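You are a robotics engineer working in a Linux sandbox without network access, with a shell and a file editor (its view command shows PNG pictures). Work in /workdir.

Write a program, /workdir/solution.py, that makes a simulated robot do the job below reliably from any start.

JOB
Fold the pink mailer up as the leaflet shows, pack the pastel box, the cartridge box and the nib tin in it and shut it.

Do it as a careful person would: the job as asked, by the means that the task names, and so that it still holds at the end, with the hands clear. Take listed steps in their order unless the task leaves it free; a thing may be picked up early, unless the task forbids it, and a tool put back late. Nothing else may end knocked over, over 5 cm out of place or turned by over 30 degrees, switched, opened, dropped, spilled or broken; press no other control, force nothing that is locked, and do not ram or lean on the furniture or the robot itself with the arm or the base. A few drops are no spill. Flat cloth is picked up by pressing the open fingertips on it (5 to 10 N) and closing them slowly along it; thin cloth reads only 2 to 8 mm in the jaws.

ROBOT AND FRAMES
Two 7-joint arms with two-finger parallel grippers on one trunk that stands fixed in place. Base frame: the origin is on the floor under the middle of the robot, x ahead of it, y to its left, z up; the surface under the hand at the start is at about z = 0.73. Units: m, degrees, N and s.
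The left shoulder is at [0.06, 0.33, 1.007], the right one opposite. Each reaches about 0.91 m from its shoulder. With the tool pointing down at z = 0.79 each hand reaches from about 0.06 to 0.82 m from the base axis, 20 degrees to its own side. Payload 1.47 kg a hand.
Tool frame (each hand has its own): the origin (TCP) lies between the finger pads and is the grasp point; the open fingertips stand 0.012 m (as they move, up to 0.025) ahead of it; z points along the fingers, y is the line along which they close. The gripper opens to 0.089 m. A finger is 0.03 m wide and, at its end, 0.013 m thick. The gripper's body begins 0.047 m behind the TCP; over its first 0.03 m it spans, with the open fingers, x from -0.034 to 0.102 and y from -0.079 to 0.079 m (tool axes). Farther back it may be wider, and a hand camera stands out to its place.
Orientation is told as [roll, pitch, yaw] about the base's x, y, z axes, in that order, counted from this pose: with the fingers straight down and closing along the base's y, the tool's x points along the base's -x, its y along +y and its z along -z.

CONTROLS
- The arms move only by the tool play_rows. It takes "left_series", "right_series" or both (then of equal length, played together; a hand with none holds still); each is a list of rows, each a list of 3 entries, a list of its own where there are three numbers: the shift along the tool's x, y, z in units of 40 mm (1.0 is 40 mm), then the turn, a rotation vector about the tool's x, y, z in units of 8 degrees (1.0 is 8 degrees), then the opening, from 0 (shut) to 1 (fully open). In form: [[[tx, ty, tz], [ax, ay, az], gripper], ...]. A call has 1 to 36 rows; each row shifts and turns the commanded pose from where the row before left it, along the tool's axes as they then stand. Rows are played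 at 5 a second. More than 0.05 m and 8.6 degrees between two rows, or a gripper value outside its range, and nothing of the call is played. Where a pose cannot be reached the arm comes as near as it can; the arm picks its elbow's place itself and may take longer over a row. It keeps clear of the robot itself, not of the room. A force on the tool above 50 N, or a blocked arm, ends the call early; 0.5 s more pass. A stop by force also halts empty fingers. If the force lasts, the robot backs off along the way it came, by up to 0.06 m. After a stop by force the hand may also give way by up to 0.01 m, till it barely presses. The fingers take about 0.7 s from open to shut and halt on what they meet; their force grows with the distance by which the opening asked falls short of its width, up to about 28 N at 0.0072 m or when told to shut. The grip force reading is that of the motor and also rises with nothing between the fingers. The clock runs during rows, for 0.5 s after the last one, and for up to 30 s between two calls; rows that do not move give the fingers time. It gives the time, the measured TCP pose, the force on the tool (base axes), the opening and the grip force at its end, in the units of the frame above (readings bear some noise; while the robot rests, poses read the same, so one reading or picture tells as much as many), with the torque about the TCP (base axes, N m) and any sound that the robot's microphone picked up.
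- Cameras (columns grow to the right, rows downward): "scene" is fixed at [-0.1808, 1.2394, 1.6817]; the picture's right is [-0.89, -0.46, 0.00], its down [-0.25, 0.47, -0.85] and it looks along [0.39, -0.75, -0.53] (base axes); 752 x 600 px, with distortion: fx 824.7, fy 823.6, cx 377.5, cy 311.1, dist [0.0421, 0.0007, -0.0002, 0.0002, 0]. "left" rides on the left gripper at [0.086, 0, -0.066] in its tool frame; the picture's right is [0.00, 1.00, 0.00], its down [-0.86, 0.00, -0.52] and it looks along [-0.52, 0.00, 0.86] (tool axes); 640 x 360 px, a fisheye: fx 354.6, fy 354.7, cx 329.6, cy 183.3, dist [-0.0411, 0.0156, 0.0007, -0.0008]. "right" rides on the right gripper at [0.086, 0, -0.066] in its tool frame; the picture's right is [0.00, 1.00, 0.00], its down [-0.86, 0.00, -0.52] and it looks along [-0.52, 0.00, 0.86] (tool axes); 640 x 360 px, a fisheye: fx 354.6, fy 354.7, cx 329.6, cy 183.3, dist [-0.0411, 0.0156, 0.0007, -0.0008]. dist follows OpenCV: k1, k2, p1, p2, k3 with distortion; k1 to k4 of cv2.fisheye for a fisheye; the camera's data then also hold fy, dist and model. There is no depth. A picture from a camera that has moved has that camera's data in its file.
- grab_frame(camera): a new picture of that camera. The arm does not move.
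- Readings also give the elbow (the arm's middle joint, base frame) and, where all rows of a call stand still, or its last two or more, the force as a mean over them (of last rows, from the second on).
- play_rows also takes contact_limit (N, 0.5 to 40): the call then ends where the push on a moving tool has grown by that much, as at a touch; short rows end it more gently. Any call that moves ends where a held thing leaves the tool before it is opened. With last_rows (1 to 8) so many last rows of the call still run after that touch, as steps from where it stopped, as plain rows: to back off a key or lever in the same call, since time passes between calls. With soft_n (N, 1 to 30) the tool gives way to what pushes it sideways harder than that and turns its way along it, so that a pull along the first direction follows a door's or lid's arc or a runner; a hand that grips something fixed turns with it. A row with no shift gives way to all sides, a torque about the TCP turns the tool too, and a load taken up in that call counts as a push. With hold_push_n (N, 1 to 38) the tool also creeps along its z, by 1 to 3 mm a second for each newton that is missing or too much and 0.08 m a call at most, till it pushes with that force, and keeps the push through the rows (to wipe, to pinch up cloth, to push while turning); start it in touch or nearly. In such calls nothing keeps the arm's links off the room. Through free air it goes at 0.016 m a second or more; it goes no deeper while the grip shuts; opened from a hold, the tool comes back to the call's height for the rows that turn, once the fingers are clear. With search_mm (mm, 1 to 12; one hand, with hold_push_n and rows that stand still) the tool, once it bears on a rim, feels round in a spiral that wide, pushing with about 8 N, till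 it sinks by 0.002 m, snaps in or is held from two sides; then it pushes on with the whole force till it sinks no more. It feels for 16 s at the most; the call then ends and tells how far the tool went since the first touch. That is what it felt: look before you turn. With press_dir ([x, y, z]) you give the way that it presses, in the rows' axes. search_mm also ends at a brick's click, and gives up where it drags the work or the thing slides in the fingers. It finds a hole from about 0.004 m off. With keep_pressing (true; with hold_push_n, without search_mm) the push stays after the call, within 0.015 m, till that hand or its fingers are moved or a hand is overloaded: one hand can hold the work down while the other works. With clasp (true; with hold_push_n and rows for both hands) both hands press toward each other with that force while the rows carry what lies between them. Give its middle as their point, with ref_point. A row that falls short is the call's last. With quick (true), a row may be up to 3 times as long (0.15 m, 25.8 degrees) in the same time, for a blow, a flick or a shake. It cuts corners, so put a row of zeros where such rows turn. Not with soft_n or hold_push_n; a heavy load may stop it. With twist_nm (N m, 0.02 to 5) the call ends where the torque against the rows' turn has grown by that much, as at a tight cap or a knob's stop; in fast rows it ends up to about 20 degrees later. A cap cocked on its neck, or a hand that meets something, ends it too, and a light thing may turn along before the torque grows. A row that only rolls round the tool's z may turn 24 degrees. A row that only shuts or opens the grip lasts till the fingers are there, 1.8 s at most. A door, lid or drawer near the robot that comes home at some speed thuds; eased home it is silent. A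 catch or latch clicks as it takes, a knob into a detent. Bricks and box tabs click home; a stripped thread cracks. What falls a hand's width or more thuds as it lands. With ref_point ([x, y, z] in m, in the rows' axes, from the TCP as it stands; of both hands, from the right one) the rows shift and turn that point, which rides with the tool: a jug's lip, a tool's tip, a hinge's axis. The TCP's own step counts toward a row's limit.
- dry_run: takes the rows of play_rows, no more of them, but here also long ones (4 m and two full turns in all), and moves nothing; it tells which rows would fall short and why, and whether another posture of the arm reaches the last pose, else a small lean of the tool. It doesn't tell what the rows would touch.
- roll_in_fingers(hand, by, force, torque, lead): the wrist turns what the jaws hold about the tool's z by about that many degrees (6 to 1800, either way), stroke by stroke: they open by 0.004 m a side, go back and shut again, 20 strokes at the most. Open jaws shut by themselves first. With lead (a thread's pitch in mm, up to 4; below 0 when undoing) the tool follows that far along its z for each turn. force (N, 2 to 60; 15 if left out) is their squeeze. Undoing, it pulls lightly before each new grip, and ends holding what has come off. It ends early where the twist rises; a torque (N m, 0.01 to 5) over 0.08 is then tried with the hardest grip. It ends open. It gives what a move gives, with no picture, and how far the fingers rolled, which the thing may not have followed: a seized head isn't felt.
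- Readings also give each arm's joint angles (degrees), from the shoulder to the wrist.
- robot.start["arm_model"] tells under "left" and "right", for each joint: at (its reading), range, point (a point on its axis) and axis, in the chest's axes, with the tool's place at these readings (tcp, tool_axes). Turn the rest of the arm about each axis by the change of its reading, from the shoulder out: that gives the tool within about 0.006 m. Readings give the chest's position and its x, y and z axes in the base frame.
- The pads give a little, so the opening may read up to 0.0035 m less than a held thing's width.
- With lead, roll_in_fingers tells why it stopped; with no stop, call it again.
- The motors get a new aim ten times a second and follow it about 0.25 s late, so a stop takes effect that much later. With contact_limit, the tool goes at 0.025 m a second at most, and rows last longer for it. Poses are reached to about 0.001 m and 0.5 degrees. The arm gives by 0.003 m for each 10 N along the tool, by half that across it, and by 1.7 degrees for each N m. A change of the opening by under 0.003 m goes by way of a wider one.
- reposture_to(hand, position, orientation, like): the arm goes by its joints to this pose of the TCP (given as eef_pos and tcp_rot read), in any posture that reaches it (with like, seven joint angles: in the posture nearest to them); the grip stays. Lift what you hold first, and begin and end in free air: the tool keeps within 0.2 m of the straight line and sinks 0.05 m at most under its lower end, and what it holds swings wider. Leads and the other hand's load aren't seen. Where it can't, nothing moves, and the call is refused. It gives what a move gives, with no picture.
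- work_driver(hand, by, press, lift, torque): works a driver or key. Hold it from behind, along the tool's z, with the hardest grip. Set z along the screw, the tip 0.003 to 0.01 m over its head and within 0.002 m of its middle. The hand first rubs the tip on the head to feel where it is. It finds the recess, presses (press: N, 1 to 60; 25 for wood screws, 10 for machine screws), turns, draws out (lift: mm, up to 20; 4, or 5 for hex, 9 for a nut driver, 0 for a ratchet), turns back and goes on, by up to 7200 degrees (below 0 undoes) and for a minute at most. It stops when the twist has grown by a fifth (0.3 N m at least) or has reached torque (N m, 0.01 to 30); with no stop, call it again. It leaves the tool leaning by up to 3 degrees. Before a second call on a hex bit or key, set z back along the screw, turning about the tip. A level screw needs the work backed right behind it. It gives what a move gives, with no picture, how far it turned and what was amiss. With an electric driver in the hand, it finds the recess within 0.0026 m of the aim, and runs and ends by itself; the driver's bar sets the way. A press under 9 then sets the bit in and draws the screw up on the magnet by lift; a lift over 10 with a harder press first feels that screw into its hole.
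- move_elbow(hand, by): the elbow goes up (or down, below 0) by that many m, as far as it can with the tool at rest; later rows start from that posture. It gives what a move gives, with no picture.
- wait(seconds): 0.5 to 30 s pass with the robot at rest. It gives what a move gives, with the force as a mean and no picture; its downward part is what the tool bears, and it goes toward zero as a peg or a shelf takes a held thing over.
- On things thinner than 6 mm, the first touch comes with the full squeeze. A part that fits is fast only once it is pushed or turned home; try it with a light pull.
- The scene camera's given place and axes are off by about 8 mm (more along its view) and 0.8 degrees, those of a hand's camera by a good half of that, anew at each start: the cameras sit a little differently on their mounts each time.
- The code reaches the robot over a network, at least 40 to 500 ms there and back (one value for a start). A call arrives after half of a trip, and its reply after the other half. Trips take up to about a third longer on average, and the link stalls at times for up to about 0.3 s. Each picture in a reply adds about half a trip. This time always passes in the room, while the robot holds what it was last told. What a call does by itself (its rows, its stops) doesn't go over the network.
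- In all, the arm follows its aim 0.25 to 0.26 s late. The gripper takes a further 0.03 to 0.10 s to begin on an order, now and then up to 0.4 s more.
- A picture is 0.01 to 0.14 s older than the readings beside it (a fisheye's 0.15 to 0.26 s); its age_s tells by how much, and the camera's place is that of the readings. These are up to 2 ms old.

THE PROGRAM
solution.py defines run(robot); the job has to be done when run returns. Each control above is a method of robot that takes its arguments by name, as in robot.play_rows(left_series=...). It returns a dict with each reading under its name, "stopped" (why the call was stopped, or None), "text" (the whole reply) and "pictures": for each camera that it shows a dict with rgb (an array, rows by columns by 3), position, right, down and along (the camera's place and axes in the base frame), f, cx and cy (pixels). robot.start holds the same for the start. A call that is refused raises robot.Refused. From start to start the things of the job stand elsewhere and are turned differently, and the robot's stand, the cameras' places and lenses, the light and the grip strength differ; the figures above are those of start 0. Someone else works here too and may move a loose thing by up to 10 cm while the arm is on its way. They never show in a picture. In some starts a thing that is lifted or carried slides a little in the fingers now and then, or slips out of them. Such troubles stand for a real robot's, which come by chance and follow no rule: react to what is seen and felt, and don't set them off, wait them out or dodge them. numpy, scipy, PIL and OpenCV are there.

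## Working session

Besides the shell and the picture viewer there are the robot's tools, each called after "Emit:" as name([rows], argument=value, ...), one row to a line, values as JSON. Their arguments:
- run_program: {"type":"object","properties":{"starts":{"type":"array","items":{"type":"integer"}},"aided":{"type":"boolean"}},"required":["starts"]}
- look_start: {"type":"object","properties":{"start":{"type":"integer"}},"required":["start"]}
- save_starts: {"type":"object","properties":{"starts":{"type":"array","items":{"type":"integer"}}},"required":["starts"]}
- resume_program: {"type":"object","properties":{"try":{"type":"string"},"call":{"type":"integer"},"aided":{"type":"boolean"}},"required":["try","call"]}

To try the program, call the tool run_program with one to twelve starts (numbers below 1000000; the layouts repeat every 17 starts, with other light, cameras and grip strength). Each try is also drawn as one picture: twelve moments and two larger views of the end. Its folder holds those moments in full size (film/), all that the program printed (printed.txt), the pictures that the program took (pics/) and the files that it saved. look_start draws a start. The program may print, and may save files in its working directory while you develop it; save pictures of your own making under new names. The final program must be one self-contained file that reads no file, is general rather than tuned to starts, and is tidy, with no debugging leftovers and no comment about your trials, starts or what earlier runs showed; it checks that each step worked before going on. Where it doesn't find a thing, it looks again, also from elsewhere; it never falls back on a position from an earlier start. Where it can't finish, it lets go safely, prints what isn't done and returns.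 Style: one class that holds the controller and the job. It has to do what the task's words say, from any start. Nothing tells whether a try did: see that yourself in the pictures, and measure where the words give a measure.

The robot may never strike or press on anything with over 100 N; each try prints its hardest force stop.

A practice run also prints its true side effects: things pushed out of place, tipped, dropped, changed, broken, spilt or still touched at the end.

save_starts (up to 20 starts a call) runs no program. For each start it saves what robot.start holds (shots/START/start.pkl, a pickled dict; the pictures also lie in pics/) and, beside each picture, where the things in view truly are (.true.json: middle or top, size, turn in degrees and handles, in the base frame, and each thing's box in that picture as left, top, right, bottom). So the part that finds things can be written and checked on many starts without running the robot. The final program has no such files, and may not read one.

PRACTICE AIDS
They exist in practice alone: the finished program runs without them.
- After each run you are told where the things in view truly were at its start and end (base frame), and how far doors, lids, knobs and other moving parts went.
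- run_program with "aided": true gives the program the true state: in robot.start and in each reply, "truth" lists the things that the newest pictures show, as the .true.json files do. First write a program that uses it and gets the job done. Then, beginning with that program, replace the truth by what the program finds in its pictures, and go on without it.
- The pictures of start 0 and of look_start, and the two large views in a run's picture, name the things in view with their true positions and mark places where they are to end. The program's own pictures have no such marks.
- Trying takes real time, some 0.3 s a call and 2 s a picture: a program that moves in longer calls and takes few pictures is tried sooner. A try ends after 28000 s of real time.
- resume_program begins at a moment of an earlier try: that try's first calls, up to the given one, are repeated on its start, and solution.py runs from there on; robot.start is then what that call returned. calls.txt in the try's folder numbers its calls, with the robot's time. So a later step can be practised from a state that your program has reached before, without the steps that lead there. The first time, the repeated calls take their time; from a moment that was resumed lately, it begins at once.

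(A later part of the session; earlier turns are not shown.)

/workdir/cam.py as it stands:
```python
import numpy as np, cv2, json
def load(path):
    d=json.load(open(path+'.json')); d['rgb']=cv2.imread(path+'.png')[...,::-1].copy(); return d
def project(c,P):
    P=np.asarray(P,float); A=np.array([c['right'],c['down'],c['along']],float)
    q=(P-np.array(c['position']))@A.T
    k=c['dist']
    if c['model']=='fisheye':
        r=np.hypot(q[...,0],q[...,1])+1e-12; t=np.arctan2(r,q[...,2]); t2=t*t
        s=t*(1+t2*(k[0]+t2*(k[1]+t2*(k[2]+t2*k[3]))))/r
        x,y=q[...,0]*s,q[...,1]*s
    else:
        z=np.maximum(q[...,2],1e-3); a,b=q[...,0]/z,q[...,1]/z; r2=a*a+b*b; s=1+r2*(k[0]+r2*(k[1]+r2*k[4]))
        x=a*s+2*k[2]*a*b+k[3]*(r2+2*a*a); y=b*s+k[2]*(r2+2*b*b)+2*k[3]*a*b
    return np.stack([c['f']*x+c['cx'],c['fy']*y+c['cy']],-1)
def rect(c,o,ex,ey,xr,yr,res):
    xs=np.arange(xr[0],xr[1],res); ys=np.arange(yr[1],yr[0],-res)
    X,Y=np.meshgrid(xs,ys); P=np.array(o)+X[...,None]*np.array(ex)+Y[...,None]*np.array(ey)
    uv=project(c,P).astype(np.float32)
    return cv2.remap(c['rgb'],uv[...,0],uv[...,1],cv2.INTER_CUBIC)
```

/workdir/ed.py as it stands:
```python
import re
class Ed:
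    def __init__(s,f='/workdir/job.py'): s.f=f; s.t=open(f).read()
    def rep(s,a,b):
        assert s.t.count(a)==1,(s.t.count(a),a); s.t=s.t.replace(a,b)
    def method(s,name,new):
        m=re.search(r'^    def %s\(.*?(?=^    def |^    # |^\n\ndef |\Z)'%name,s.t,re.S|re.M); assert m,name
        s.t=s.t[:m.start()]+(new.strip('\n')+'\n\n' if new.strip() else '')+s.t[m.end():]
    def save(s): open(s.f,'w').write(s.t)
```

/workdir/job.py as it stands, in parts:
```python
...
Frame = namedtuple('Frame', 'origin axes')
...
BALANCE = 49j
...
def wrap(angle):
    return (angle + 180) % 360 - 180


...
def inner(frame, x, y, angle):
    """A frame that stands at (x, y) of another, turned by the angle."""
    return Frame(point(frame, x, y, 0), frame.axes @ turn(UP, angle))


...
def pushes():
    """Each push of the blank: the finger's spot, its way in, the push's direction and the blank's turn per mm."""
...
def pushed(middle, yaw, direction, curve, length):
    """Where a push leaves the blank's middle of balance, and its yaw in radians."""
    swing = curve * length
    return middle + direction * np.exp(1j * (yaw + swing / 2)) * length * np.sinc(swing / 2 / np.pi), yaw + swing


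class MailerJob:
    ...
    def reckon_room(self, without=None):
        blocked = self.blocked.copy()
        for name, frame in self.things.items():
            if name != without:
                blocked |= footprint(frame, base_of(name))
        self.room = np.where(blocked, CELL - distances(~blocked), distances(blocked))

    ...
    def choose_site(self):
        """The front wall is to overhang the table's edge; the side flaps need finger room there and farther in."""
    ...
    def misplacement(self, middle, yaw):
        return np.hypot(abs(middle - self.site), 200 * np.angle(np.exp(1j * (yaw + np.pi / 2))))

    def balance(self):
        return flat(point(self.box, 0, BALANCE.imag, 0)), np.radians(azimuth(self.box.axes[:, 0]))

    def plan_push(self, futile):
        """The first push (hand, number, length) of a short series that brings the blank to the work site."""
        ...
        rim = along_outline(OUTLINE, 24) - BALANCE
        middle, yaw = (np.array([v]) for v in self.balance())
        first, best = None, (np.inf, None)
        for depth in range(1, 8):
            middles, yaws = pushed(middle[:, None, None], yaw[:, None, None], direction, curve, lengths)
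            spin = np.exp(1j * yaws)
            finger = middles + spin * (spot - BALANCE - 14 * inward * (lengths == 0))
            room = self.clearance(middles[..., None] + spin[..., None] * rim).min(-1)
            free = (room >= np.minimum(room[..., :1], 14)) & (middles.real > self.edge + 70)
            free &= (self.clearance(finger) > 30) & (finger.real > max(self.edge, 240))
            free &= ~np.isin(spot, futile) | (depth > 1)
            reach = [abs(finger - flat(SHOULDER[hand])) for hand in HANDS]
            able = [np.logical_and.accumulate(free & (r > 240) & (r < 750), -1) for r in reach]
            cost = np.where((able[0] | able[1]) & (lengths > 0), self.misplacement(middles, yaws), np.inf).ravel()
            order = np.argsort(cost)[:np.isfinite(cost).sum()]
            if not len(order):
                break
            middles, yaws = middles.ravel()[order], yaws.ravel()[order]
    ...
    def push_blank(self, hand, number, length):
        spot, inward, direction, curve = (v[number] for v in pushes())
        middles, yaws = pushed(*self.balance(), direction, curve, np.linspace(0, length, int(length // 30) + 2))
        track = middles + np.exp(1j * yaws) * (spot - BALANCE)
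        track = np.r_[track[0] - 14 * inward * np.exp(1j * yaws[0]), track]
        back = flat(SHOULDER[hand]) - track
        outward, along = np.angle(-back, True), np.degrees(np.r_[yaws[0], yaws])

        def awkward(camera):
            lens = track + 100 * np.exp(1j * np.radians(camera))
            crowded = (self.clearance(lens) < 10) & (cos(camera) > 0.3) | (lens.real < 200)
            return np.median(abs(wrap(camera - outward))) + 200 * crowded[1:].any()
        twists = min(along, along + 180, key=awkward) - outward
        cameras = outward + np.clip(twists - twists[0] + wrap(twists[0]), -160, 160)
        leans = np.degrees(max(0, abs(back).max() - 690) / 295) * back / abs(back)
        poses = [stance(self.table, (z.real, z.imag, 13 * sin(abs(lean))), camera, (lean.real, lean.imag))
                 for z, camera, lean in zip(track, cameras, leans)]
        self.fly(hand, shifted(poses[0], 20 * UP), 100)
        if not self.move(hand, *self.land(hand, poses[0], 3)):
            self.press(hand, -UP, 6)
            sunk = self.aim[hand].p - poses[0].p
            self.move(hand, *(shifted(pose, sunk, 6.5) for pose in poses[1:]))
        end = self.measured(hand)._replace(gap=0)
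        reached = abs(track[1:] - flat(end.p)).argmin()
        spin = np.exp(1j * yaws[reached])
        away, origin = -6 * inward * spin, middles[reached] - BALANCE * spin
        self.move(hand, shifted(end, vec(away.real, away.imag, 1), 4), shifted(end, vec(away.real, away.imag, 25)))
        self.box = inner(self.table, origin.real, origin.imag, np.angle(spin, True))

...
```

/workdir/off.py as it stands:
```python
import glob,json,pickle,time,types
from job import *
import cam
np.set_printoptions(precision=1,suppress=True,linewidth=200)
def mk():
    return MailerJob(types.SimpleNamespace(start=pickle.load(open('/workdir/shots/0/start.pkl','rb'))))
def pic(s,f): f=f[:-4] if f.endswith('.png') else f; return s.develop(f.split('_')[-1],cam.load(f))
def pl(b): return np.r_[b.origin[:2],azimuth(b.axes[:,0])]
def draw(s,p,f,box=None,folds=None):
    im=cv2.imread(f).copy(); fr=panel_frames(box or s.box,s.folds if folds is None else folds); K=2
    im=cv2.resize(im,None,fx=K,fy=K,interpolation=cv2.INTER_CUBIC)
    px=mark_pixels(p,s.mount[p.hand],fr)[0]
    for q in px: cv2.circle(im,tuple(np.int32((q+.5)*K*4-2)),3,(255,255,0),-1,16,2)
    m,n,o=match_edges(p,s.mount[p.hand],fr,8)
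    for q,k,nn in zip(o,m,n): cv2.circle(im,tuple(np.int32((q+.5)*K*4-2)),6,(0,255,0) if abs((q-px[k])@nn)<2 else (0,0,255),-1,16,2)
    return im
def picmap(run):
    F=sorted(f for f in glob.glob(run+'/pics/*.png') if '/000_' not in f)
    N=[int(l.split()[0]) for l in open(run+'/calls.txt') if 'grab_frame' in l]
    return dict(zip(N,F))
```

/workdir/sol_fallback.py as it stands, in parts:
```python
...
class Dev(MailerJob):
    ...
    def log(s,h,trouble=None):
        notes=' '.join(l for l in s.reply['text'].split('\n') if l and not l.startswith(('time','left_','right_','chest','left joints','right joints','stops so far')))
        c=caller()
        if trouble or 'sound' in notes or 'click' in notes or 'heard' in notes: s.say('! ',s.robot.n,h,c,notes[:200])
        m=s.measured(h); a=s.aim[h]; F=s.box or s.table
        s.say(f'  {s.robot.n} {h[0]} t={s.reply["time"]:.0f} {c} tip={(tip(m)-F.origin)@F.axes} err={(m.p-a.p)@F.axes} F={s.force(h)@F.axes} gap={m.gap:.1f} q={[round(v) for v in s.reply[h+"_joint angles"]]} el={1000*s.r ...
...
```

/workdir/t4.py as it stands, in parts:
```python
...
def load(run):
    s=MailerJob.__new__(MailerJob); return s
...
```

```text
truly, at the end (base frame, m): pink mailer middle [0.497, -0.083, 0.731], turned -92.0 degrees; pink mailer lid middle [0.497, -0.083, 0.784], turned to 91.4 degrees (shut 90.0, open 0.0); pink mailer right wall top middle [0.494, -0.168, 0.787], turned to 81.0 degrees (shut 90.0, open 0.0); pink mailer front wall middle [0.446, -0.081, 0.759], turned to 87.1 degrees (shut 90.0, open 0.0); pink mailer tuck flap middle [0.45, -0.081, 0.758], turned to 88.1 degrees (shut 90.0, open 0.0); pink mailer right lid wing middle [0.495, -0.159, 0.764], turned to 93.4 degrees (shut 90.0, open 0.0); pink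 mailer right front ear middle [0.464, -0.167, 0.759], turned to 89.4 degrees (shut 90.0, open 0.0); pink mailer right inner wall middle [0.494, -0.164, 0.761], turned to 98.1 degrees (shut 90.0, open 0.0); pink mailer right outer wall middle [0.493, -0.171, 0.759], turned to 89.6 degrees (shut 90.0, open 0.0); pink mailer left wall top middle [0.5, 0.002, 0.787], turned to 78.2 degrees (shut 90.0, open 0.0); pink mailer back wall middle [0.545, -0.084, 0.759], turned to 91.4 degrees (shut 90.0, open 0.0); pink mailer left lid wing middle [0.5, -0.007, 0.764], turned to 93.5 degrees (shut 90.0, open 0.0); pink mailer left inner wall middle [0.499, -0.001, 0.761], turned to 100.9 degrees (shut 90.0, open 0.0); pink mailer left front ear middle [0.47, 0.003, 0.759], turned to 89.5 degrees (shut 90.0, open 0.0); pink mailer left outer wall middle [0.5, 0.006, 0.759], turned to 89.6 degrees (shut 90.0, open 0.0); yellow art marker cap middle [0.428, 0.186, 0.74], turned 102.0 degrees
truly, parts that move: pink mailer right outer wall turns from 90 (shut) to 0 (open) degrees: -0 at the start, -0 to 90.6 on the way, 89.6 at the end; pink mailer right back ear turns from 90 (shut) to 0 (open) degrees: 0 at the start, -38.7 to 146.5 on the way, 89.4 at the end; pink mailer right wall top turns from 90 (shut) to 0 (open) degrees: -0 at the start, -0 to 84.7 on the way, 81 at the end; pink mailer back wall turns from 90 (shut) to 0 (open) degrees: -0 at the start, -0.2 to 92.8 on the way, 91.4 at the end; pink mailer right front ear turns from 90 (shut) to 0 (open) degrees: -0 at the start, -27.9 to 170.9 on the way, 89.4 at the end; pink mailer right inner wall turns from 90 (shut) to 0 (open) degrees: -0 at the start, -0 to 124.4 on the way, 98.1 at the end; pink mailer front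 wall turns from 90 (shut) to 0 (open) degrees: 0 at the start, -0.1 to 146.7 on the way, 87.1 at the end; pink mailer right lid wing turns from 90 (shut) to 0 (open) degrees: 0 at the start, 0 to 172 on the way, 93.4 at the end
DONE 10

start 320: the program ran to its end; ended at 848 s after 367 calls; force stops 0; side effects: none; picture: runs/160_start320/film.png
truly, at the start (base frame, m): pink mailer middle [0.468, -0.264, 0.731], turned -63.0 degrees; pastel box middle [0.477, 0.057, 0.739], turned -98.0 degrees; pink mailer inside top [0.471, -0.262, 0.733], turned -63.0 degrees; cartridge box middle [0.57, -0.007, 0.738], turned 43.0 degrees; nib tin middle [0.672, -0.024, 0.738], turned -162.0 degrees; pink mailer right inner wall middle [0.548, -0.422, 0.731], turned to -0.0 degrees (shut 90.0, open 0.0); pink mailer right wall top middle [0.534, -0.395, 0.731], turned to -0.0 degrees (shut 90.0, open 0.0); pink mailer right outer wall middle [0.52, -0.367, 0.731], turned to -0.0 degrees (shut 90.0, open 0.0); pink mailer right front ear middle [0.449, -0.393, 0.731], turned to -0.0 degrees (shut 90.0, open 0.0); album spacer middle [0.514, -0.545, 0.747], turned -90.0 degrees; album spacer middle [0.47, -0.545, 0.747], turned -90.0 degrees; album spacer middle [0.426, -0.545, 0.747], turned -90.0 degrees; spacer rest middle [0.448, -0.545, 0.738], turned 0.0 degrees; pink mailer right back ear middle [0.583, -0.325, 0.731], turned to 0.0 degrees (shut 90.0, open 0.0); album spacer middle [0.382, -0.545, 0.747], turned -90.0 degrees; pink mailer front wall middle [0.4, -0.298, 0.731], turned to 0.0 degrees (shut 90.0, open 0.0)
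truly, at the end (base frame, m): pink mailer middle [0.49, -0.077, 0.731], turned -89.0 degrees; pastel box middle [0.489, -0.079, 0.742], turned -180.0 degrees; pink mailer inside top [0.494, -0.077, 0.733], turned -89.0 degrees; cartridge box middle [0.484, -0.125, 0.741], turned 0.0 degrees; nib tin middle [0.48, -0.034, 0.741], turned 180.0 degrees; pink mailer lid middle [0.49, -0.077, 0.784], turned to 91.2 degrees (shut 90.0, open 0.0); pink mailer left wall top middle [0.488, 0.008, 0.787], turned to 79.4 degrees (shut 90.0, open 0.0); pink mailer front wall middle [0.439, -0.078, 0.759], turned to 87.4 degrees (shut 90.0, open 0.0); pink mailer tuck flap middle [0.443, -0.078, 0.758], turned to 88.3 degrees (shut 90.0, open 0.0); pink mailer left lid wing middle [0.489, -0.001, 0.765], turned to 93.5 degrees (shut 90.0, open 0.0); pink mailer left front ear middle [0.459, 0.008, 0.758], turned to 89.4 degrees (shut 90.0, open 0.0); pink mailer left inner wall middle [0.488, 0.005, 0.761], turned to 99.8 degrees (shut 90.0, open 0.0); pink mailer left outer wall middle [0.488, 0.012, 0.759], turned to 89.6 degrees (shut 90.0, open 0.0); pink mailer right wall top middle [0.491, -0.162, 0.787], turned to 79.5 degrees (shut 90.0, open 0.0); pink mailer back wall middle [0.538, -0.076, 0.759], turned to 91.3 degrees (shut 90.0, open 0.0); pink mailer right lid wing middle [0.492, -0.153, 0.765], turned to 93.5 degrees (shut 90.0, open 0.0)
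truly, parts that move: pink mailer right inner wall turns from 90 (shut) to 0 (open) degrees: -0 at the start, -0 to 123.4 on the way, 99.6 at the end; pink mailer right wall top turns from 90 (shut) to 0 (open) degrees: -0 at the start, -0 to 82.3 on the way, 79.5 at the end; pink mailer right outer wall turns from 90 (shut) to 0 (open) degrees: -0 at the start, -0 to 90.5 on the way, 89.6 at the end; pink mailer right front ear turns from 90 (shut) to 0 (open) degrees: -0 at the start, -31.7 to 171 on the way, 89.5 at the end; pink mailer right back ear turns from 90 (shut) to 0 (open) degrees: 0 at the start, -38.4 to 145.5 on the way, 89.4 at the end; pink mailer front wall turns from 90 (shut) to 0 (open) degrees: 0 at the start, 0 to 147.6 on the way, 87.4 at the end; pink mailer left front ear turns from 90 (shut) to 0 (open) degrees: -0 at the start, -31.7 to 172 on the way, 89.4 at the end; pink mailer left outer wall turns from 90 (shut) to 0 (open) degrees: -0 at the start, -11.7 to 90.5 on the way, 89.6 at the end
DONE 10

start 321: the program ran to its end; ended at 969 s after 369 calls; force stops 0; side effects: none; picture: runs/160_start321/film.png
truly, at the start (base frame, m): pink mailer middle [0.474, -0.134, 0.731], turned -18.0 degrees; pastel box middle [0.407, 0.253, 0.739], turned 125.0 degrees; pink mailer inside top [0.475, -0.13, 0.733], turned -18.0 degrees; cartridge box middle [0.408, 0.164, 0.738], turned -15.0 degrees; nib tin middle [0.527, 0.145, 0.738], turned -148.0 degrees; pink mailer right front ear middle [0.552, -0.238, 0.731], turned to -0.0 degrees (shut 90.0, open 0.0); pink mailer right inner wall middle [0.642, -0.188, 0.731], turned to -0.0 degrees (shut 90.0, open 0.0); pink mailer right wall top middle [0.614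, -0.179, 0.731], turned to -0.0 degrees (shut 90.0, open 0.0); pink mailer right outer wall middle [0.584, -0.169, 0.731], turned to -0.0 degrees (shut 90.0, open 0.0); album spacer middle [0.514, -0.395, 0.747], turned -90.0 degrees; album spacer middle [0.47, -0.395, 0.747], turned -90.0 degrees; pink mailer front wall middle [0.451, -0.206, 0.731], turned to 0.0 degrees (shut 90.0, open 0.0); yellow album page middle [0.62, -0.462, 0.748], turned 0.0 degrees; pink mailer right back ear middle [0.598, -0.095, 0.731], turned to 0.0 degrees (shut 90.0, open 0.0); spacer rest middle [0.448, -0.395, 0.738], turned 0.0 degrees; album spacer middle [0.426, -0.395, 0.747], turned -90.0 degrees
truly, at the end (base frame, m): pink mailer middle [0.494, -0.02, 0.731], turned -89.0 degrees; pastel box middle [0.491, -0.024, 0.742], turned 0.0 degrees; pink mailer inside top [0.498, -0.02, 0.733], turned -89.0 degrees; cartridge box middle [0.483, -0.069, 0.741], turned -1.0 degrees; nib tin middle [0.482, 0.022, 0.741], turned -180.0 degrees; pink mailer lid middle [0.494, -0.02, 0.784], turned to 91.4 degrees (shut 90.0, open 0.0); pink mailer left wall top middle [0.493, 0.065, 0.787], turned to 77.3 degrees (shut 90.0, open 0.0); pink mailer front wall middle [0.444, -0.021, 0.759], turned to 87.6 degrees (shut 90.0, open 0.0); pink mailer tuck flap middle [0.448, -0.021, 0.758], turned to 88.1 degrees (shut 90.0, open 0.0); pink mailer left lid wing middle [0.494, 0.055, 0.764], turned to 94.3 degrees (shut 90.0, open 0.0); pink mailer left front ear middle [0.464, 0.064, 0.758], turned to 89.4 degrees (shut 90.0, open 0.0); pink mailer left inner wall middle [0.493, 0.061, 0.761], turned to 101.8 degrees (shut 90.0, open 0.0); pink mailer left outer wall middle [0.493,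 0.068, 0.759], turned to 89.6 degrees (shut 90.0, open 0.0); pink mailer right wall top middle [0.495, -0.106, 0.787], turned to 79.5 degrees (shut 90.0, open 0.0); pink mailer back wall middle [0.542, -0.02, 0.759], turned to 91.4 degrees (shut 90.0, open 0.0); pink mailer right lid wing middle [0.496, -0.096, 0.764], turned to 94.5 degrees (shut 90.0, open 0.0)
truly, parts that move: pink mailer right front ear turns from 90 (shut) to 0 (open) degrees: -0 at the start, -38.5 to 170.5 on the way, 89.5 at the end; pink mailer right inner wall turns from 90 (shut) to 0 (open) degrees: -0 at the start, -0 to 125.1 on the way, 99.6 at the end; pink mailer right wall top turns from 90 (shut) to 0 (open) degrees: -0 at the start, -0 to 82.4 on the way, 79.5 at the end; pink mailer right outer wall turns from 90 (shut) to 0 (open) degrees: -0 at the start, -0 to 90.6 on the way, 89.6 at the end; pink mailer front wall turns from 90 (shut) to 0 (open) degrees: 0 at the start, 0 to 149.2 on the way, 87.6 at the end; pink mailer right back ear turns from 90 (shut) to 0 (open) degrees: 0 at the start, -36.5 to 144.4 on the way, 89.4 at the end; pink mailer left lid wing turns from 90 (shut) to 0 (open) degrees: 0 at the start, -0.2 to 172 on the way, 94.3 at the end; pink mailer left back ear turns from 90 (shut) to 0 (open) degrees: 0 at the start, -32 to 145.7 on the way, 89.4 at the end
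DONE 10

start 322: the program ran to its end; ended at 1122 s after 466 calls; force stops 1, the hardest at 50 N; side effects: none; picture: runs/160_start322/film.png
truly, at the start (base frame, m): pink mailer middle [0.554, -0.183, 0.733], turned 45.0 degrees; pastel box middle [0.329, 0.118, 0.739], turned 135.0 degrees; pink mailer inside top [0.551, -0.181, 0.734], turned 45.0 degrees; cartridge box middle [0.324, -0.17, 0.738], turned 38.0 degrees; nib tin middle [0.509, 0.168, 0.738], turned 154.0 degrees; teal art marker cap middle [0.42, 0.239, 0.74], turned 82.0 degrees; yellow art marker cap middle [0.328, 0.236, 0.74], turned 102.0 degrees; orange art marker cap middle [0.436, 0.291, 0.74], turned 89.0 degrees; pink mailer right lid wing middle [0.514, -0.008, 0.732], turned to 0.5 degrees (shut 90.0, open 0.0); pink mailer tuck flap middle [0.396, -0.027, 0.732], turned to 0.3 degrees (shut 90.0, open 0.0); blue art marker cap middle [0.307, 0.286, 0.74], turned 102.0 degrees; purple art marker cap middle [0.43, 0.342, 0.74], turned 98.0 degrees; pink mailer left inner wall middle [0.43, -0.309, 0.733], turned to 0.2 degrees (shut 90.0, open 0.0); pink mailer left wall top middle [0.451, -0.288, 0.733], turned to -0.1 degrees (shut 90.0, open 0.0); pink mailer left back ear middle [0.426, -0.206, 0.732], turned to 0.4 degrees (shut 90.0, open 0.0); pink mailer lid middle [0.447, -0.077, 0.732], turned to 0.2 degrees (shut 90.0, open 0.0)
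truly, at the end (base frame, m): pink mailer middle [0.494, -0.032, 0.731], turned -89.0 degrees; pastel box middle [0.492, -0.035, 0.742], turned -179.0 degrees; pink mailer inside top [0.498, -0.032, 0.733], turned -89.0 degrees; cartridge box middle [0.487, -0.081, 0.741], turned -179.0 degrees; nib tin middle [0.482, 0.012, 0.741], turned -180.0 degrees; pink mailer lid middle [0.494, -0.032, 0.784], turned to 91.4 degrees (shut 90.0, open 0.0); pink mailer left wall top middle [0.492, 0.053, 0.787], turned to 77.5 degrees (shut 90.0, open 0.0); pink mailer front wall middle [0.445, -0.033, 0.759], turned to 89.1 degrees (shut 90.0, open 0.0); pink mailer tuck flap middle [0.448, -0.033, 0.758], turned to 88.1 degrees (shut 90.0, open 0.0); pink mailer left lid wing middle [0.493, 0.044, 0.764], turned to 93.4 degrees (shut 90.0, open 0.0); pink mailer left inner wall middle [0.492, 0.05, 0.761], turned to 101.5 degrees (shut 90.0, open 0.0); pink mailer left front ear middle [0.464, 0.053, 0.758], turned to 89.4 degrees (shut 90.0, open 0.0); pink mailer left outer wall middle [0.492, 0.057, 0.759], turned to 89.6 degrees (shut 90.0, open 0.0); pink mailer right wall top middle [0.496, -0.117, 0.787], turned to 81.8 degrees (shut 90.0, open 0.0); pink mailer back wall middle [0.542, -0.031, 0.759], turned to 91.4 degrees (shut 90.0, open 0.0); pink mailer right lid wing middle [0.497, -0.107, 0.764], turned to 93.6 degrees (shut 90.0, open 0.0)
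truly, parts that move: pink mailer right lid wing turns from 90 (shut) to 0 (open) degrees: 0.5 at the start, 0.5 to 172 on the way, 93.6 at the end; pink mailer tuck flap turns from 90 (shut) to 0 (open) degrees: 0.3 at the start, 0.1 to 115.6 on the way, 88.1 at the end; pink mailer left inner wall turns from 90 (shut) to 0 (open) degrees: 0.2 at the start, -0 to 122.9 on the way, 101.5 at the end; pink mailer left wall top turns from 90 (shut) to 0 (open) degrees: -0.1 at the start, -0.2 to 81.6 on the way, 77.5 at the end; pink mailer left back ear turns from 90 (shut) to 0 (open) degrees: 0.4 at the start, -38.3 to 146.2 on the way, 89.4 at the end; pink mailer lid turns from 90 (shut) to 0 (open) degrees: 0.2 at the start, -4.6 to 91.4 on the way, 91.4 at the end; pink mailer left outer wall turns from 90 (shut) to 0 (open) degrees: -0.2 at the start, -12.2 to 90.5 on the way, 89.6 at the end; pink mailer left lid wing turns from 90 (shut) to 0 (open) degrees: 0.5 at the start, 0.4 to 172 on the way, 93.4 at the end
DONE 10

start 323: the program ran to its end; ended at 923 s after 384 calls; force stops 0; side effects: none; picture: runs/160_start323/film.png
truly, at the start (base frame, m): pink mailer middle [0.336, -0.126, 0.731], turned -103.0 degrees; pastel box middle [0.499, 0.161, 0.739], turned -111.0 degrees; pink mailer inside top [0.34, -0.126, 0.733], turned -103.0 degrees; cartridge box middle [0.599, 0.105, 0.738], turned -114.0 degrees; nib tin middle [0.302, 0.188, 0.738], turned -58.0 degrees; pink mailer back wall middle [0.411, -0.143, 0.731], turned to -0.0 degrees (shut 90.0, open 0.0); pink mailer lid middle [0.484, -0.159, 0.731], turned to -0.0 degrees (shut 90.0, open 0.0); pink mailer left lid wing middle [0.506, -0.065, 0.731],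 turned to 0.0 degrees (shut 90.0, open 0.0); pink mailer left back ear middle [0.433, -0.039, 0.731], turned to 0.0 degrees (shut 90.0, open 0.0); pink mailer right lid wing middle [0.463, -0.254, 0.731], turned to 0.0 degrees (shut 90.0, open 0.0); pink mailer right back ear middle [0.386, -0.246, 0.731], turned to 0.0 degrees (shut 90.0, open 0.0); pink mailer tuck flap middle [0.553, -0.175, 0.731], turned to -0.0 degrees (shut 90.0, open 0.0); teal art marker cap middle [0.42, 0.289, 0.74], turned 82.0 degrees; yellow art marker cap middle [0.328, 0.286, 0.74], turned 102.0 degrees; pink mailer left outer wall middle [0.362, -0.012, 0.731], turned to -0.0 degrees (shut 90.0, open 0.0); pink mailer right outer wall middle [0.31, -0.239, 0.731], turned to -0.0 degrees (shut 90.0, open 0.0)
truly, at the end (base frame, m): pink mailer middle [0.495, -0.019, 0.731], turned -88.0 degrees; pastel box middle [0.493, -0.022, 0.742], turned -179.0 degrees; pink mailer inside top [0.499, -0.019, 0.733], turned -88.0 degrees; cartridge box middle [0.489, -0.067, 0.741], turned -179.0 degrees; nib tin middle [0.483, 0.023, 0.741], turned 1.0 degrees; pink mailer lid middle [0.495, -0.019, 0.784], turned to 91.4 degrees (shut 90.0, open 0.0); pink mailer left wall top middle [0.492, 0.066, 0.787], turned to 77.9 degrees (shut 90.0, open 0.0); pink mailer front wall middle [0.445, -0.021, 0.759], turned to 89.1 degrees (shut 90.0, open 0.0); pink mailer tuck flap middle [0.448, -0.021, 0.758], turned to 88.1 degrees (shut 90.0, open 0.0); pink mailer left lid wing middle [0.493, 0.056, 0.764], turned to 93.4 degrees (shut 90.0, open 0.0); pink mailer left inner wall middle [0.492, 0.062, 0.761], turned to 101.1 degrees (shut 90.0, open 0.0); pink mailer left front ear middle [0.464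, 0.065, 0.758], turned to 89.4 degrees (shut 90.0, open 0.0); pink mailer left outer wall middle [0.492, 0.069, 0.759], turned to 89.6 degrees (shut 90.0, open 0.0); pink mailer right wall top middle [0.497, -0.105, 0.787], turned to 85.1 degrees (shut 90.0, open 0.0); pink mailer back wall middle [0.543, -0.018, 0.759], turned to 91.4 degrees (shut 90.0, open 0.0); pink mailer right lid wing middle [0.498, -0.095, 0.764], turned to 93.5 degrees (shut 90.0, open 0.0)
truly, parts that move: pink mailer back wall turns from 90 (shut) to 0 (open) degrees: -0 at the start, -0.1 to 92.8 on the way, 91.4 at the end; pink mailer lid turns from 90 (shut) to 0 (open) degrees: -0 at the start, -6.3 to 91.4 on the way, 91.4 at the end; pink mailer left lid wing turns from 90 (shut) to 0 (open) degrees: 0 at the start, 0 to 172 on the way, 93.4 at the end; pink mailer left back ear turns from 90 (shut) to 0 (open) degrees: 0 at the start, -36.4 to 146.8 on the way, 89.4 at the end; pink mailer right lid wing turns from 90 (shut) to 0 (open) degrees: 0 at the start, 0 to 172 on the way, 93.5 at the end; pink mailer right back ear turns from 90 (shut) to 0 (open) degrees: 0 at the start, -37.5 to 145.6 on the way, 89.4 at the end; pink mailer tuck flap turns from 90 (shut) to 0 (open) degrees: -0 at the start, -0 to 110.7 on the way, 88.1 at the end; pink mailer left outer wall turns from 90 (shut) to 0 (open) degrees: -0 at the start, -9.9 to 90.5 on the way, 89.6 at the end
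DONE 10

start 324: the program ran to its end; ended at 1084 s after 420 calls; force stops 0; side effects: none; picture: runs/160_start324/film.png
truly, at the start (base frame, m): pink mailer middle [0.638, -0.341, 0.731], turned -170.0 degrees; pastel box middle [0.448, 0.005, 0.739], turned 169.0 degrees; pink mailer inside top [0.639, -0.345, 0.733], turned -170.0 degrees; cartridge box middle [0.75, -0.038, 0.738], turned -73.0 degrees; nib tin middle [0.592, -0.019, 0.738], turned -21.0 degrees; yellow art marker cap middle [0.478, 0.136, 0.74], turned 102.0 degrees; blue art marker cap middle [0.457, 0.186, 0.74], turned 102.0 degrees; teal art marker cap middle [0.57, 0.139, 0.74], turned 82.0 degrees; orange art marker cap middle [0.586, 0.191, 0.74], turned 89.0 degrees; red art marker cap middle [0.467, 0.247, 0.74], turned 87.0 degrees; purple art marker cap middle [0.58, 0.242, 0.74], turned 98.0 degrees; pink mailer right inner wall middle [0.464, -0.372, 0.731], turned to -0.0 degrees (shut 90.0, open 0.0); pink art marker cap middle [0.456, 0.292, 0.74], turned 103.0 degrees; pink mailer right wall top middle [0.493, -0.367, 0.731], turned to -0.0 degrees (shut 90.0, open 0.0); pink mailer right outer wall middle [0.524, -0.361, 0.731], turned to -0.0 degrees (shut 90.0, open 0.0); pink mailer right back ear middle [0.546, -0.434, 0.731], turned to 0.0 degrees (shut 90.0, open 0.0)
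truly, at the end (base frame, m): pink mailer middle [0.5, -0.128, 0.731], turned -87.0 degrees; pink mailer lid middle [0.5, -0.128, 0.784], turned to 91.4 degrees (shut 90.0, open 0.0); pink mailer right wall top middle [0.505, -0.213, 0.787], turned to 83.8 degrees (shut 90.0, open 0.0); pink mailer front wall middle [0.45, -0.131, 0.759], turned to 88.5 degrees (shut 90.0, open 0.0); pink mailer tuck flap middle [0.453, -0.131, 0.758], turned to 88.1 degrees (shut 90.0, open 0.0); pink mailer right lid wing middle [0.505, -0.204, 0.764], turned to 94.2 degrees (shut 90.0, open 0.0); pink mailer right front ear middle [0.476, -0.215, 0.758], turned to 89.4 degrees (shut 90.0, open 0.0); pink mailer right inner wall middle [0.504, -0.209, 0.761], turned to 95.4 degrees (shut 90.0, open 0.0); pink mailer right outer wall middle [0.505, -0.217, 0.759], turned to 89.5 degrees (shut 90.0, open 0.0); pink mailer left wall top middle [0.495, -0.043, 0.787], turned to 75.8 degrees (shut 90.0, open 0.0); pink mailer back wall middle [0.548, -0.125, 0.759], turned to 91.4 degrees (shut 90.0, open 0.0); pink mailer left lid wing middle [0.497, -0.053, 0.764], turned to 94.1 degrees (shut 90.0, open 0.0); pink mailer left inner wall middle [0.495, -0.047, 0.761], turned to 103.2 degrees (shut 90.0, open 0.0); pink mailer left front ear middle [0.467, -0.045, 0.758], turned to 89.4 degrees (shut 90.0, open 0.0); pink mailer left outer wall middle [0.495, -0.04, 0.759], turned to 89.7 degrees (shut 90.0, open 0.0); yellow art marker cap middle [0.478, 0.136, 0.74], turned 102.0 degrees
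truly, parts that move: pink mailer right inner wall turns from 90 (shut) to 0 (open) degrees: -0 at the start, -0 to 123.6 on the way, 95.4 at the end; pink mailer right wall top turns from 90 (shut) to 0 (open) degrees: -0 at the start, -0 to 86.7 on the way, 83.8 at the end; pink mailer right outer wall turns from 90 (shut) to 0 (open) degrees: -0 at the start, -0 to 90.6 on the way, 89.5 at the end; pink mailer right back ear turns from 90 (shut) to 0 (open) degrees: 0 at the start, -39.5 to 147.4 on the way, 89.4 at the end; pink mailer right front ear turns from 90 (shut) to 0 (open) degrees: -0 at the start, -34.8 to 171.4 on the way, 89.4 at the end; pink mailer right lid wing turns from 90 (shut) to 0 (open) degrees: 0 at the start, 0 to 172 on the way, 94.2 at the end; pink mailer front wall turns from 90 (shut) to 0 (open) degrees: 0 at the start, -0.1 to 148.3 on the way, 88.5 at the end; pink mailer left front ear turns from 90 (shut) to 0 (open) degrees: -0 at the start, -34.8 to 172 on the way, 89.4 at the end
DONE 10

start 325: the program ran to its end; ended at 162 s after 73 calls; force stops 0; side effects: none; picture: runs/160_start325/film.png
truly, at the start (base frame, m): pink mailer middle [0.591, -0.082, 0.731], turned 137.0 degrees; pastel box middle [0.474, 0.207, 0.739], turned 110.0 degrees; pink mailer inside top [0.588, -0.085, 0.733], turned 137.0 degrees; cartridge box middle [0.796, 0.192, 0.738], turned 99.0 degrees; nib tin middle [0.591, 0.153, 0.738], turned 88.0 degrees; yellow art marker cap middle [0.478, 0.286, 0.74], turned 102.0 degrees; blue art marker cap middle [0.457, 0.336, 0.74], turned 102.0 degrees; teal art marker cap middle [0.57, 0.289, 0.74], turned 82.0 degrees; orange art marker cap middle [0.586, 0.341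, 0.74], turned 89.0 degrees; red art marker cap middle [0.467, 0.397, 0.74], turned 87.0 degrees; pink mailer right lid wing middle [0.416, -0.126, 0.731], turned to 0.0 degrees (shut 90.0, open 0.0); pink mailer lid middle [0.487, -0.192, 0.731], turned to -0.0 degrees (shut 90.0, open 0.0); pink mailer tuck flap middle [0.438, -0.244, 0.731], turned to -0.0 degrees (shut 90.0, open 0.0); purple art marker cap middle [0.58, 0.392, 0.74], turned 98.0 degrees; pink mailer right back ear middle [0.462, -0.064, 0.731], turned to 0.0 degrees (shut 90.0, open 0.0); pink mailer back wall middle [0.538, -0.138, 0.731], turned to -0.0 degrees (shut 90.0, open 0.0)
truly, at the end (base frame, m): pink mailer middle [0.401, 0.004, 0.732], turned -136.0 degrees; pastel box middle [0.682, 0.379, 0.739], turned -90.0 degrees; pink mailer inside top [0.404, 0.001, 0.733], turned -136.0 degrees; cartridge box middle [0.727, 0.211, 0.738], turned 89.0 degrees; nib tin middle [0.67, 0.29, 0.738], turned -90.0 degrees; pink art marker cap middle [0.456, 0.442, 0.74], turned 103.0 degrees; red art marker cap middle [0.467, 0.397, 0.74], turned 87.0 degrees; blue art marker cap middle [0.457, 0.336, 0.74], turned 102.0 degrees; pink mailer right lid wing middle [0.437, -0.172, 0.732], turned to 0.0 degrees (shut 90.0, open 0.0); pink mailer lid middle [0.506, -0.105, 0.732], turned to 0.0 degrees (shut 90.0, open 0.0); pink mailer tuck flap middle [0.556, -0.156, 0.732], turned to -0.0 degrees (shut 90.0, open 0.0); pink mailer right back ear middle [0.377, -0.123, 0.732], turned to 0.0 degrees (shut 90.0, open 0.0); pink mailer back wall middle [0.454, -0.051, 0.732], turned to 0.0 degrees (shut 90.0, open 0.0); yellow art marker cap middle [0.478, 0.286, 0.74], turned 102.0 degrees; green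 art marker cap middle [0.579, 0.446, 0.74], turned 80.0 degrees; purple art marker cap middle [0.58, 0.392, 0.74], turned 98.0 degrees
truly, parts that move: pink mailer right lid wing turns from 90 (shut) to 0 (open) degrees: 0 at the start, 0 to 0 on the way, 0 at the end; pink mailer lid turns from 90 (shut) to 0 (open) degrees: -0 at the start, -0 to -0 on the way, 0 at the end; pink mailer tuck flap turns from 90 (shut) to 0 (open) degrees: -0 at the start, -0 to -0 on the way, -0 at the end; pink mailer right back ear turns from 90 (shut) to 0 (open) degrees: 0 at the start, 0 to 0 on the way, 0 at the end; pink mailer back wall turns from 90 (shut) to 0 (open) degrees: -0 at the start, -0 to -0 on the way, 0 at the end; pink mailer left lid wing turns from 90 (shut) to 0 (open) degrees: 0 at the start, 0 to 0 on the way, 0 at the end; pink mailer right outer wall turns from 90 (shut) to 0 (open) degrees: -0 at the start, -0 to -0 on the way, -0 at the end; pink mailer left back ear turns from 90 (shut) to 0 (open) degrees: 0 at the start, 0 to 0 on the way, 0 at the end
FAILED laying the blank out RuntimeError('no push brings the blank to the front of the table')
```

```bash
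cd /workdir; grep -v "^  " runs/160_start325/log.txt | cut -c1-170 | sed -n '10,32p'; for d in runs/160_start*; do case $d in *325) continue;; esac; echo == $d $(grep -c PUSH $d/log.txt); grep "^!" $d/log.txt | grep -v "left the tool\|heard: click" | cut -c1-170 | head -4; done
```

```text
THING 53 pastel box park:792<clear_site:782 [682.4 380.8  89.8] 0.95 None
PUSH ('right', 18, np.float64(44.0)) [ 550.9 -108.3  161.1]
SEE 62 r track_blank:936<place_blank:928 [ 558.1 -122.2  157.5] err None q=0.99/0.2 
PUSH ('right', 69, np.float64(128.0)) [ 428.4  -51.6 -115.3]
SEE 72 r track_blank:936<place_blank:928 [ 401.4    4.2 -136.2] err None q=0.98/0.3 
!  Traceback (most recent call last):
RuntimeError: no push brings the blank to the front of the table

== runs/160_start314 2
== runs/160_start315 1
== runs/160_start316 2
!  117 right pinch_ear:1070<fold_back:1358 stopped in row 19 (left hand): the force on the tool passed its limit at 50 N (the readings are from after the stop); the comma
== runs/160_start317 4
== runs/160_start318 2
== runs/160_start319 4
== runs/160_start320 2
== runs/160_start321 3
== runs/160_start322 5
!  154 right push_blank:1010<place_blank:927 stopped in row 4 (right hand): the force on the tool passed its limit at 50 N (the readings are from after the stop); the com
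== runs/160_start323 2
== runs/160_start324 3
!  126 right release_ear:1091<fold_back:1360 right hand out of reach, approached as far as the arm can: row 10 (row 10: the arm is stretched; short by 0.01 m and 0.0 degr
```

View /workdir/runs/160_start325/film.png

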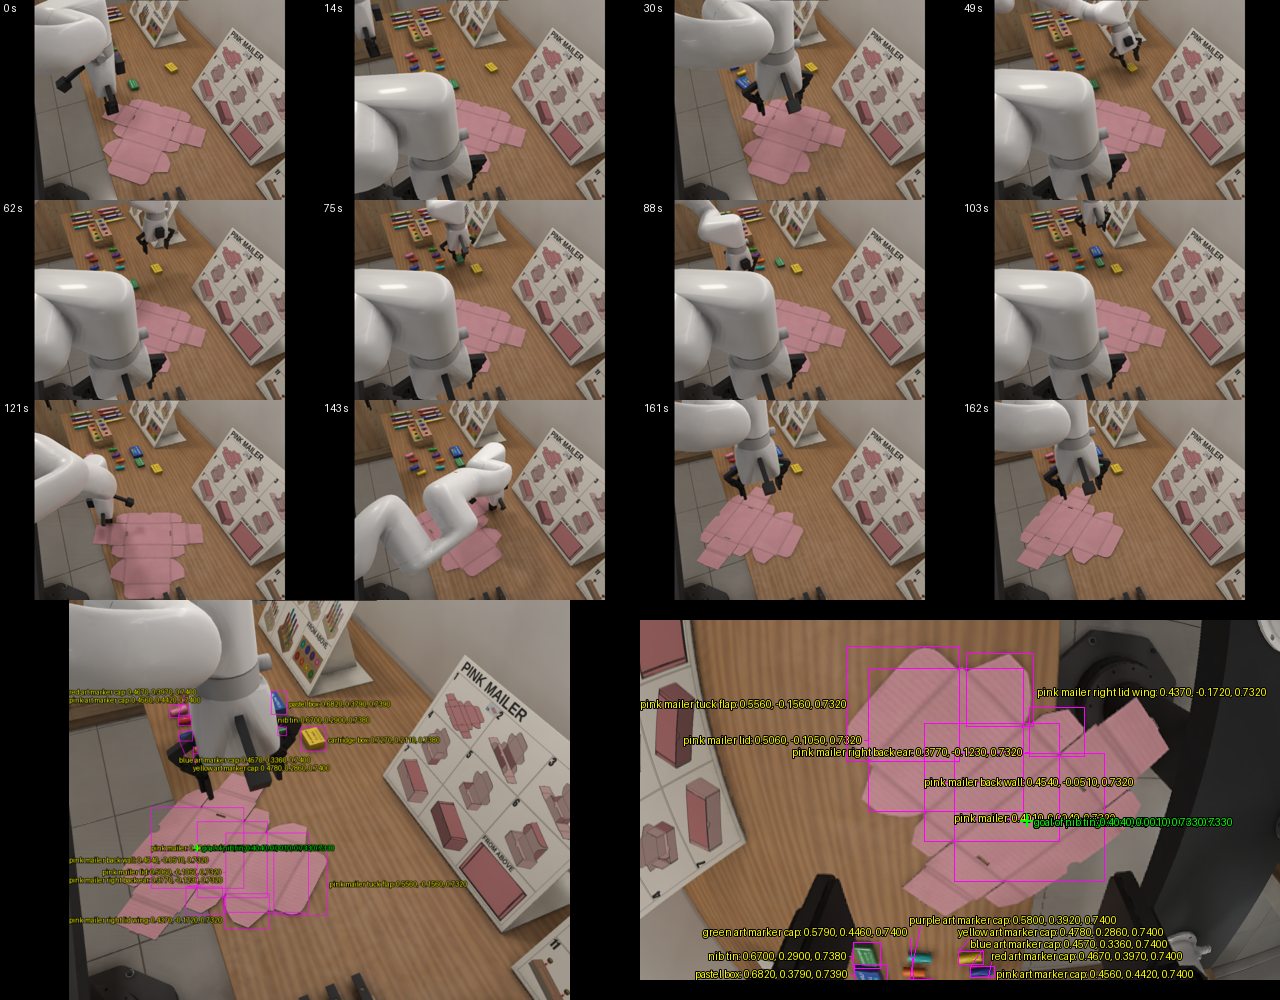

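```bash
cd /workdir && python3 - <<'EOF'
import re,glob,numpy as np
rows=[]
for f in sorted(glob.glob('/workdir/runs/1[456][0-9]_start*/log.txt')):
    p=None
    for l in open(f):
        m=re.match(r"PUSH \('(\w+)', (\d+), np.float64\(([\d.]+)\)\) \[(.*)\]",l)
        if m: p=(int(m[2]),float(m[3]),np.array(m[4].split(),float))
        m=re.match(r"SEE \d+ . track_blank\S* \[([^]]*)\]",l)
        if m and p:
            a=np.array(m[1].split(),float); bal=lambda v: complex(v[0],v[1])+49j*np.exp(1j*np.radians(v[2]))
            d=bal(a)-bal(p[2]); rows.append((abs(d),d.real,(a[2]-p[2][2]+180)%360-180,p[0],p[1],f.split('/')[3])); p=None
rows.sort(reverse=True); print(len(rows))
for r in rows[:10]: print('%.0f dx=%.0f dyaw=%.0f pin %d len %.0f %s'%r)
EOF
python3 - <<'EOF'
from ed import *
e=Ed()
e.rep("""            free = (room >= np.minimum(room[..., :1], 14)) & (middles.real > self.edge + 70)
""","""            free = room >= np.minimum(room[..., :1], 14)
            free &= middles.real > np.minimum(middles.real[..., :1] - 4, self.edge + 70 + lengths / 4)
""")
e.rep("""        cameras = outward + np.clip(twists - twists[0] + wrap(twists[0]), -160, 160)
""","""        twists += wrap(twists[0]) - twists[0]
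        within_range = max(3, np.logical_and.accumulate(abs(twists) < 180).sum())
        cameras = (outward + np.clip(twists, -160, 160))[:within_range]
""")
e.save()
EOF
cat > t25.py <<'EOF'
from off import *
import time
def sim(st,place=None):
    s=mk(); s.blocked,b,s.edge=pickle.load(open(f'v/sv_{st}_0.pkl','rb')); s.box=Frame(*b) if place is None else inner(s.table,*place)
    s.choose_site(); s.reckon_room(); out=[]
    for k in range(12):
        if s.misplacement(*s.balance())<14: break
        p=s.plan_push([])
        if not p: out.append(None); break
        spot,inward,direction,curve=(v[p[1]] for v in pushes())
        m,y=pushed(*s.balance(),direction,curve,p[2]); o=m-BALANCE*np.exp(1j*y); s.box=inner(s.table,o.real,o.imag,np.degrees(y))
        out.append((p[0][0],p[1],int(p[2]),int(m.real-s.edge)))
    print(st,int(s.edge),out,flush=True)
sim(2,(401.4,4.2,-136.2)); sim(2,(385,4.2,-136.2)); sim(2,(385,-30,-80))
for st in range(17):
    if st not in (3,5,16): sim(st)
EOF
time python3 t25.py
```

```text
134
171 dx=-9 dyaw=62 pin 60 len 182 160_start317
78 dx=44 dyaw=-25 pin 60 len 182 142_start215
56 dx=-37 dyaw=-21 pin 69 len 128 160_start325
43 dx=20 dyaw=3 pin 81 len 182 159_start305
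38 dx=36 dyaw=-9 pin 91 len 182 160_start319
38 dx=26 dyaw=2 pin 81 len 154 156_start33
28 dx=24 dyaw=-2 pin 85 len 182 160_start322
27 dx=9 dyaw=3 pin 66 len 182 156_start39
26 dx=-24 dyaw=-6 pin 71 len 154 159_start312
18 dx=18 dyaw=-4 pin 73 len 128 159_start309
2 380 [('r', 36, 104, 145), ('l', 49, 44, 127)]
2 380 [('l', 79, 44, 51), ('r', 56, 128, 110), ('l', 31, 62, 129)]
2 380 [('r', 39, 104, 84), ('r', 42, 104, 130)]
0 232 [('r', 46, 104, 141), ('r', 64, 16, 127)]
1 380 [('r', 17, 128, 179), ('r', 48, 182, 122)]
2 380 [('r', 71, 62, 195), ('r', 17, 128, 124), ('l', 33, 62, 126)]
4 380 [('r', 2, 44, 188), ('r', 52, 82, 126)]
6 332 [('r', 78, 28, 254), ('r', 15, 182, 131), ('r', 46, 16, 128)]
7 280 [('r', 73, 128, 109), ('r', 40, 82, 151), ('l', 49, 62, 128)]
8 232 [('r', 44, 62, 192), ('l', 15, 62, 131)]
9 332 [('r', 4, 154, 129)]
10 380 [('r', 50, 154, 132), ('r', 47, 16, 128)]
11 380 [('r', 89, 82, 160), ('r', 60, 182, 132)]
12 332 [('r', 0, 82, 183), ('r', 62, 82, 126)]
13 332 [('r', 86, 182, 221), ('r', 17, 128, 124)]
14 332 [('r', 96, 128, 129), ('r', 0, 44, 131)]
15 332 [('r', 83, 104, 203), ('r', 70, 82, 130)]
real	0m15.697s
user	0m10.704s
sys	0m4.614s
```

```bash
cd /workdir && cp job.py job_v20.py && ./mk.sh final && python -c "import ast;ast.parse(open('solution.py').read());print('ok')" && grep -c debug solution.py; wc -l solution.py; awk '{ if (length($0)>128) print FILENAME": "FNR": "length($0) }' solution.py; cat mk.sh; diff job_v19.py job.py
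```

```text
ok
0
1493 solution.py
#!/bin/bash
# mk.sh final | log | dev N
cd /workdir
if [ "$1" = final ]; then grep -v "self.debug" job.py > solution.py
elif [ "$1" = log ]; then (cat job.py; grep -v "^from job" dev.py; printf "\n\ndef run(robot):\n    Dev(robot).go(${2:-10})\n") > solution.py
else printf "import sys\nsys.path.insert(0, '/workdir')\nfrom dev import Dev\n\n\ndef run(robot):\n    Dev(robot).go($2)\n" > solution.py; fi
962c962,963
<             free = (room >= np.minimum(room[..., :1], 14)) & (middles.real > self.edge + 70)
---
>             free = room >= np.minimum(room[..., :1], 14)
>             free &= middles.real > np.minimum(middles.real[..., :1] - 4, self.edge + 70 + lengths / 4)
1002c1003,1005
<         cameras = outward + np.clip(twists - twists[0] + wrap(twists[0]), -160, 160)
---
>         twists += wrap(twists[0]) - twists[0]
>         within_range = max(3, np.logical_and.accumulate(abs(twists) < 180).sum())
>         cameras = (outward + np.clip(twists, -160, 160))[:within_range]
```

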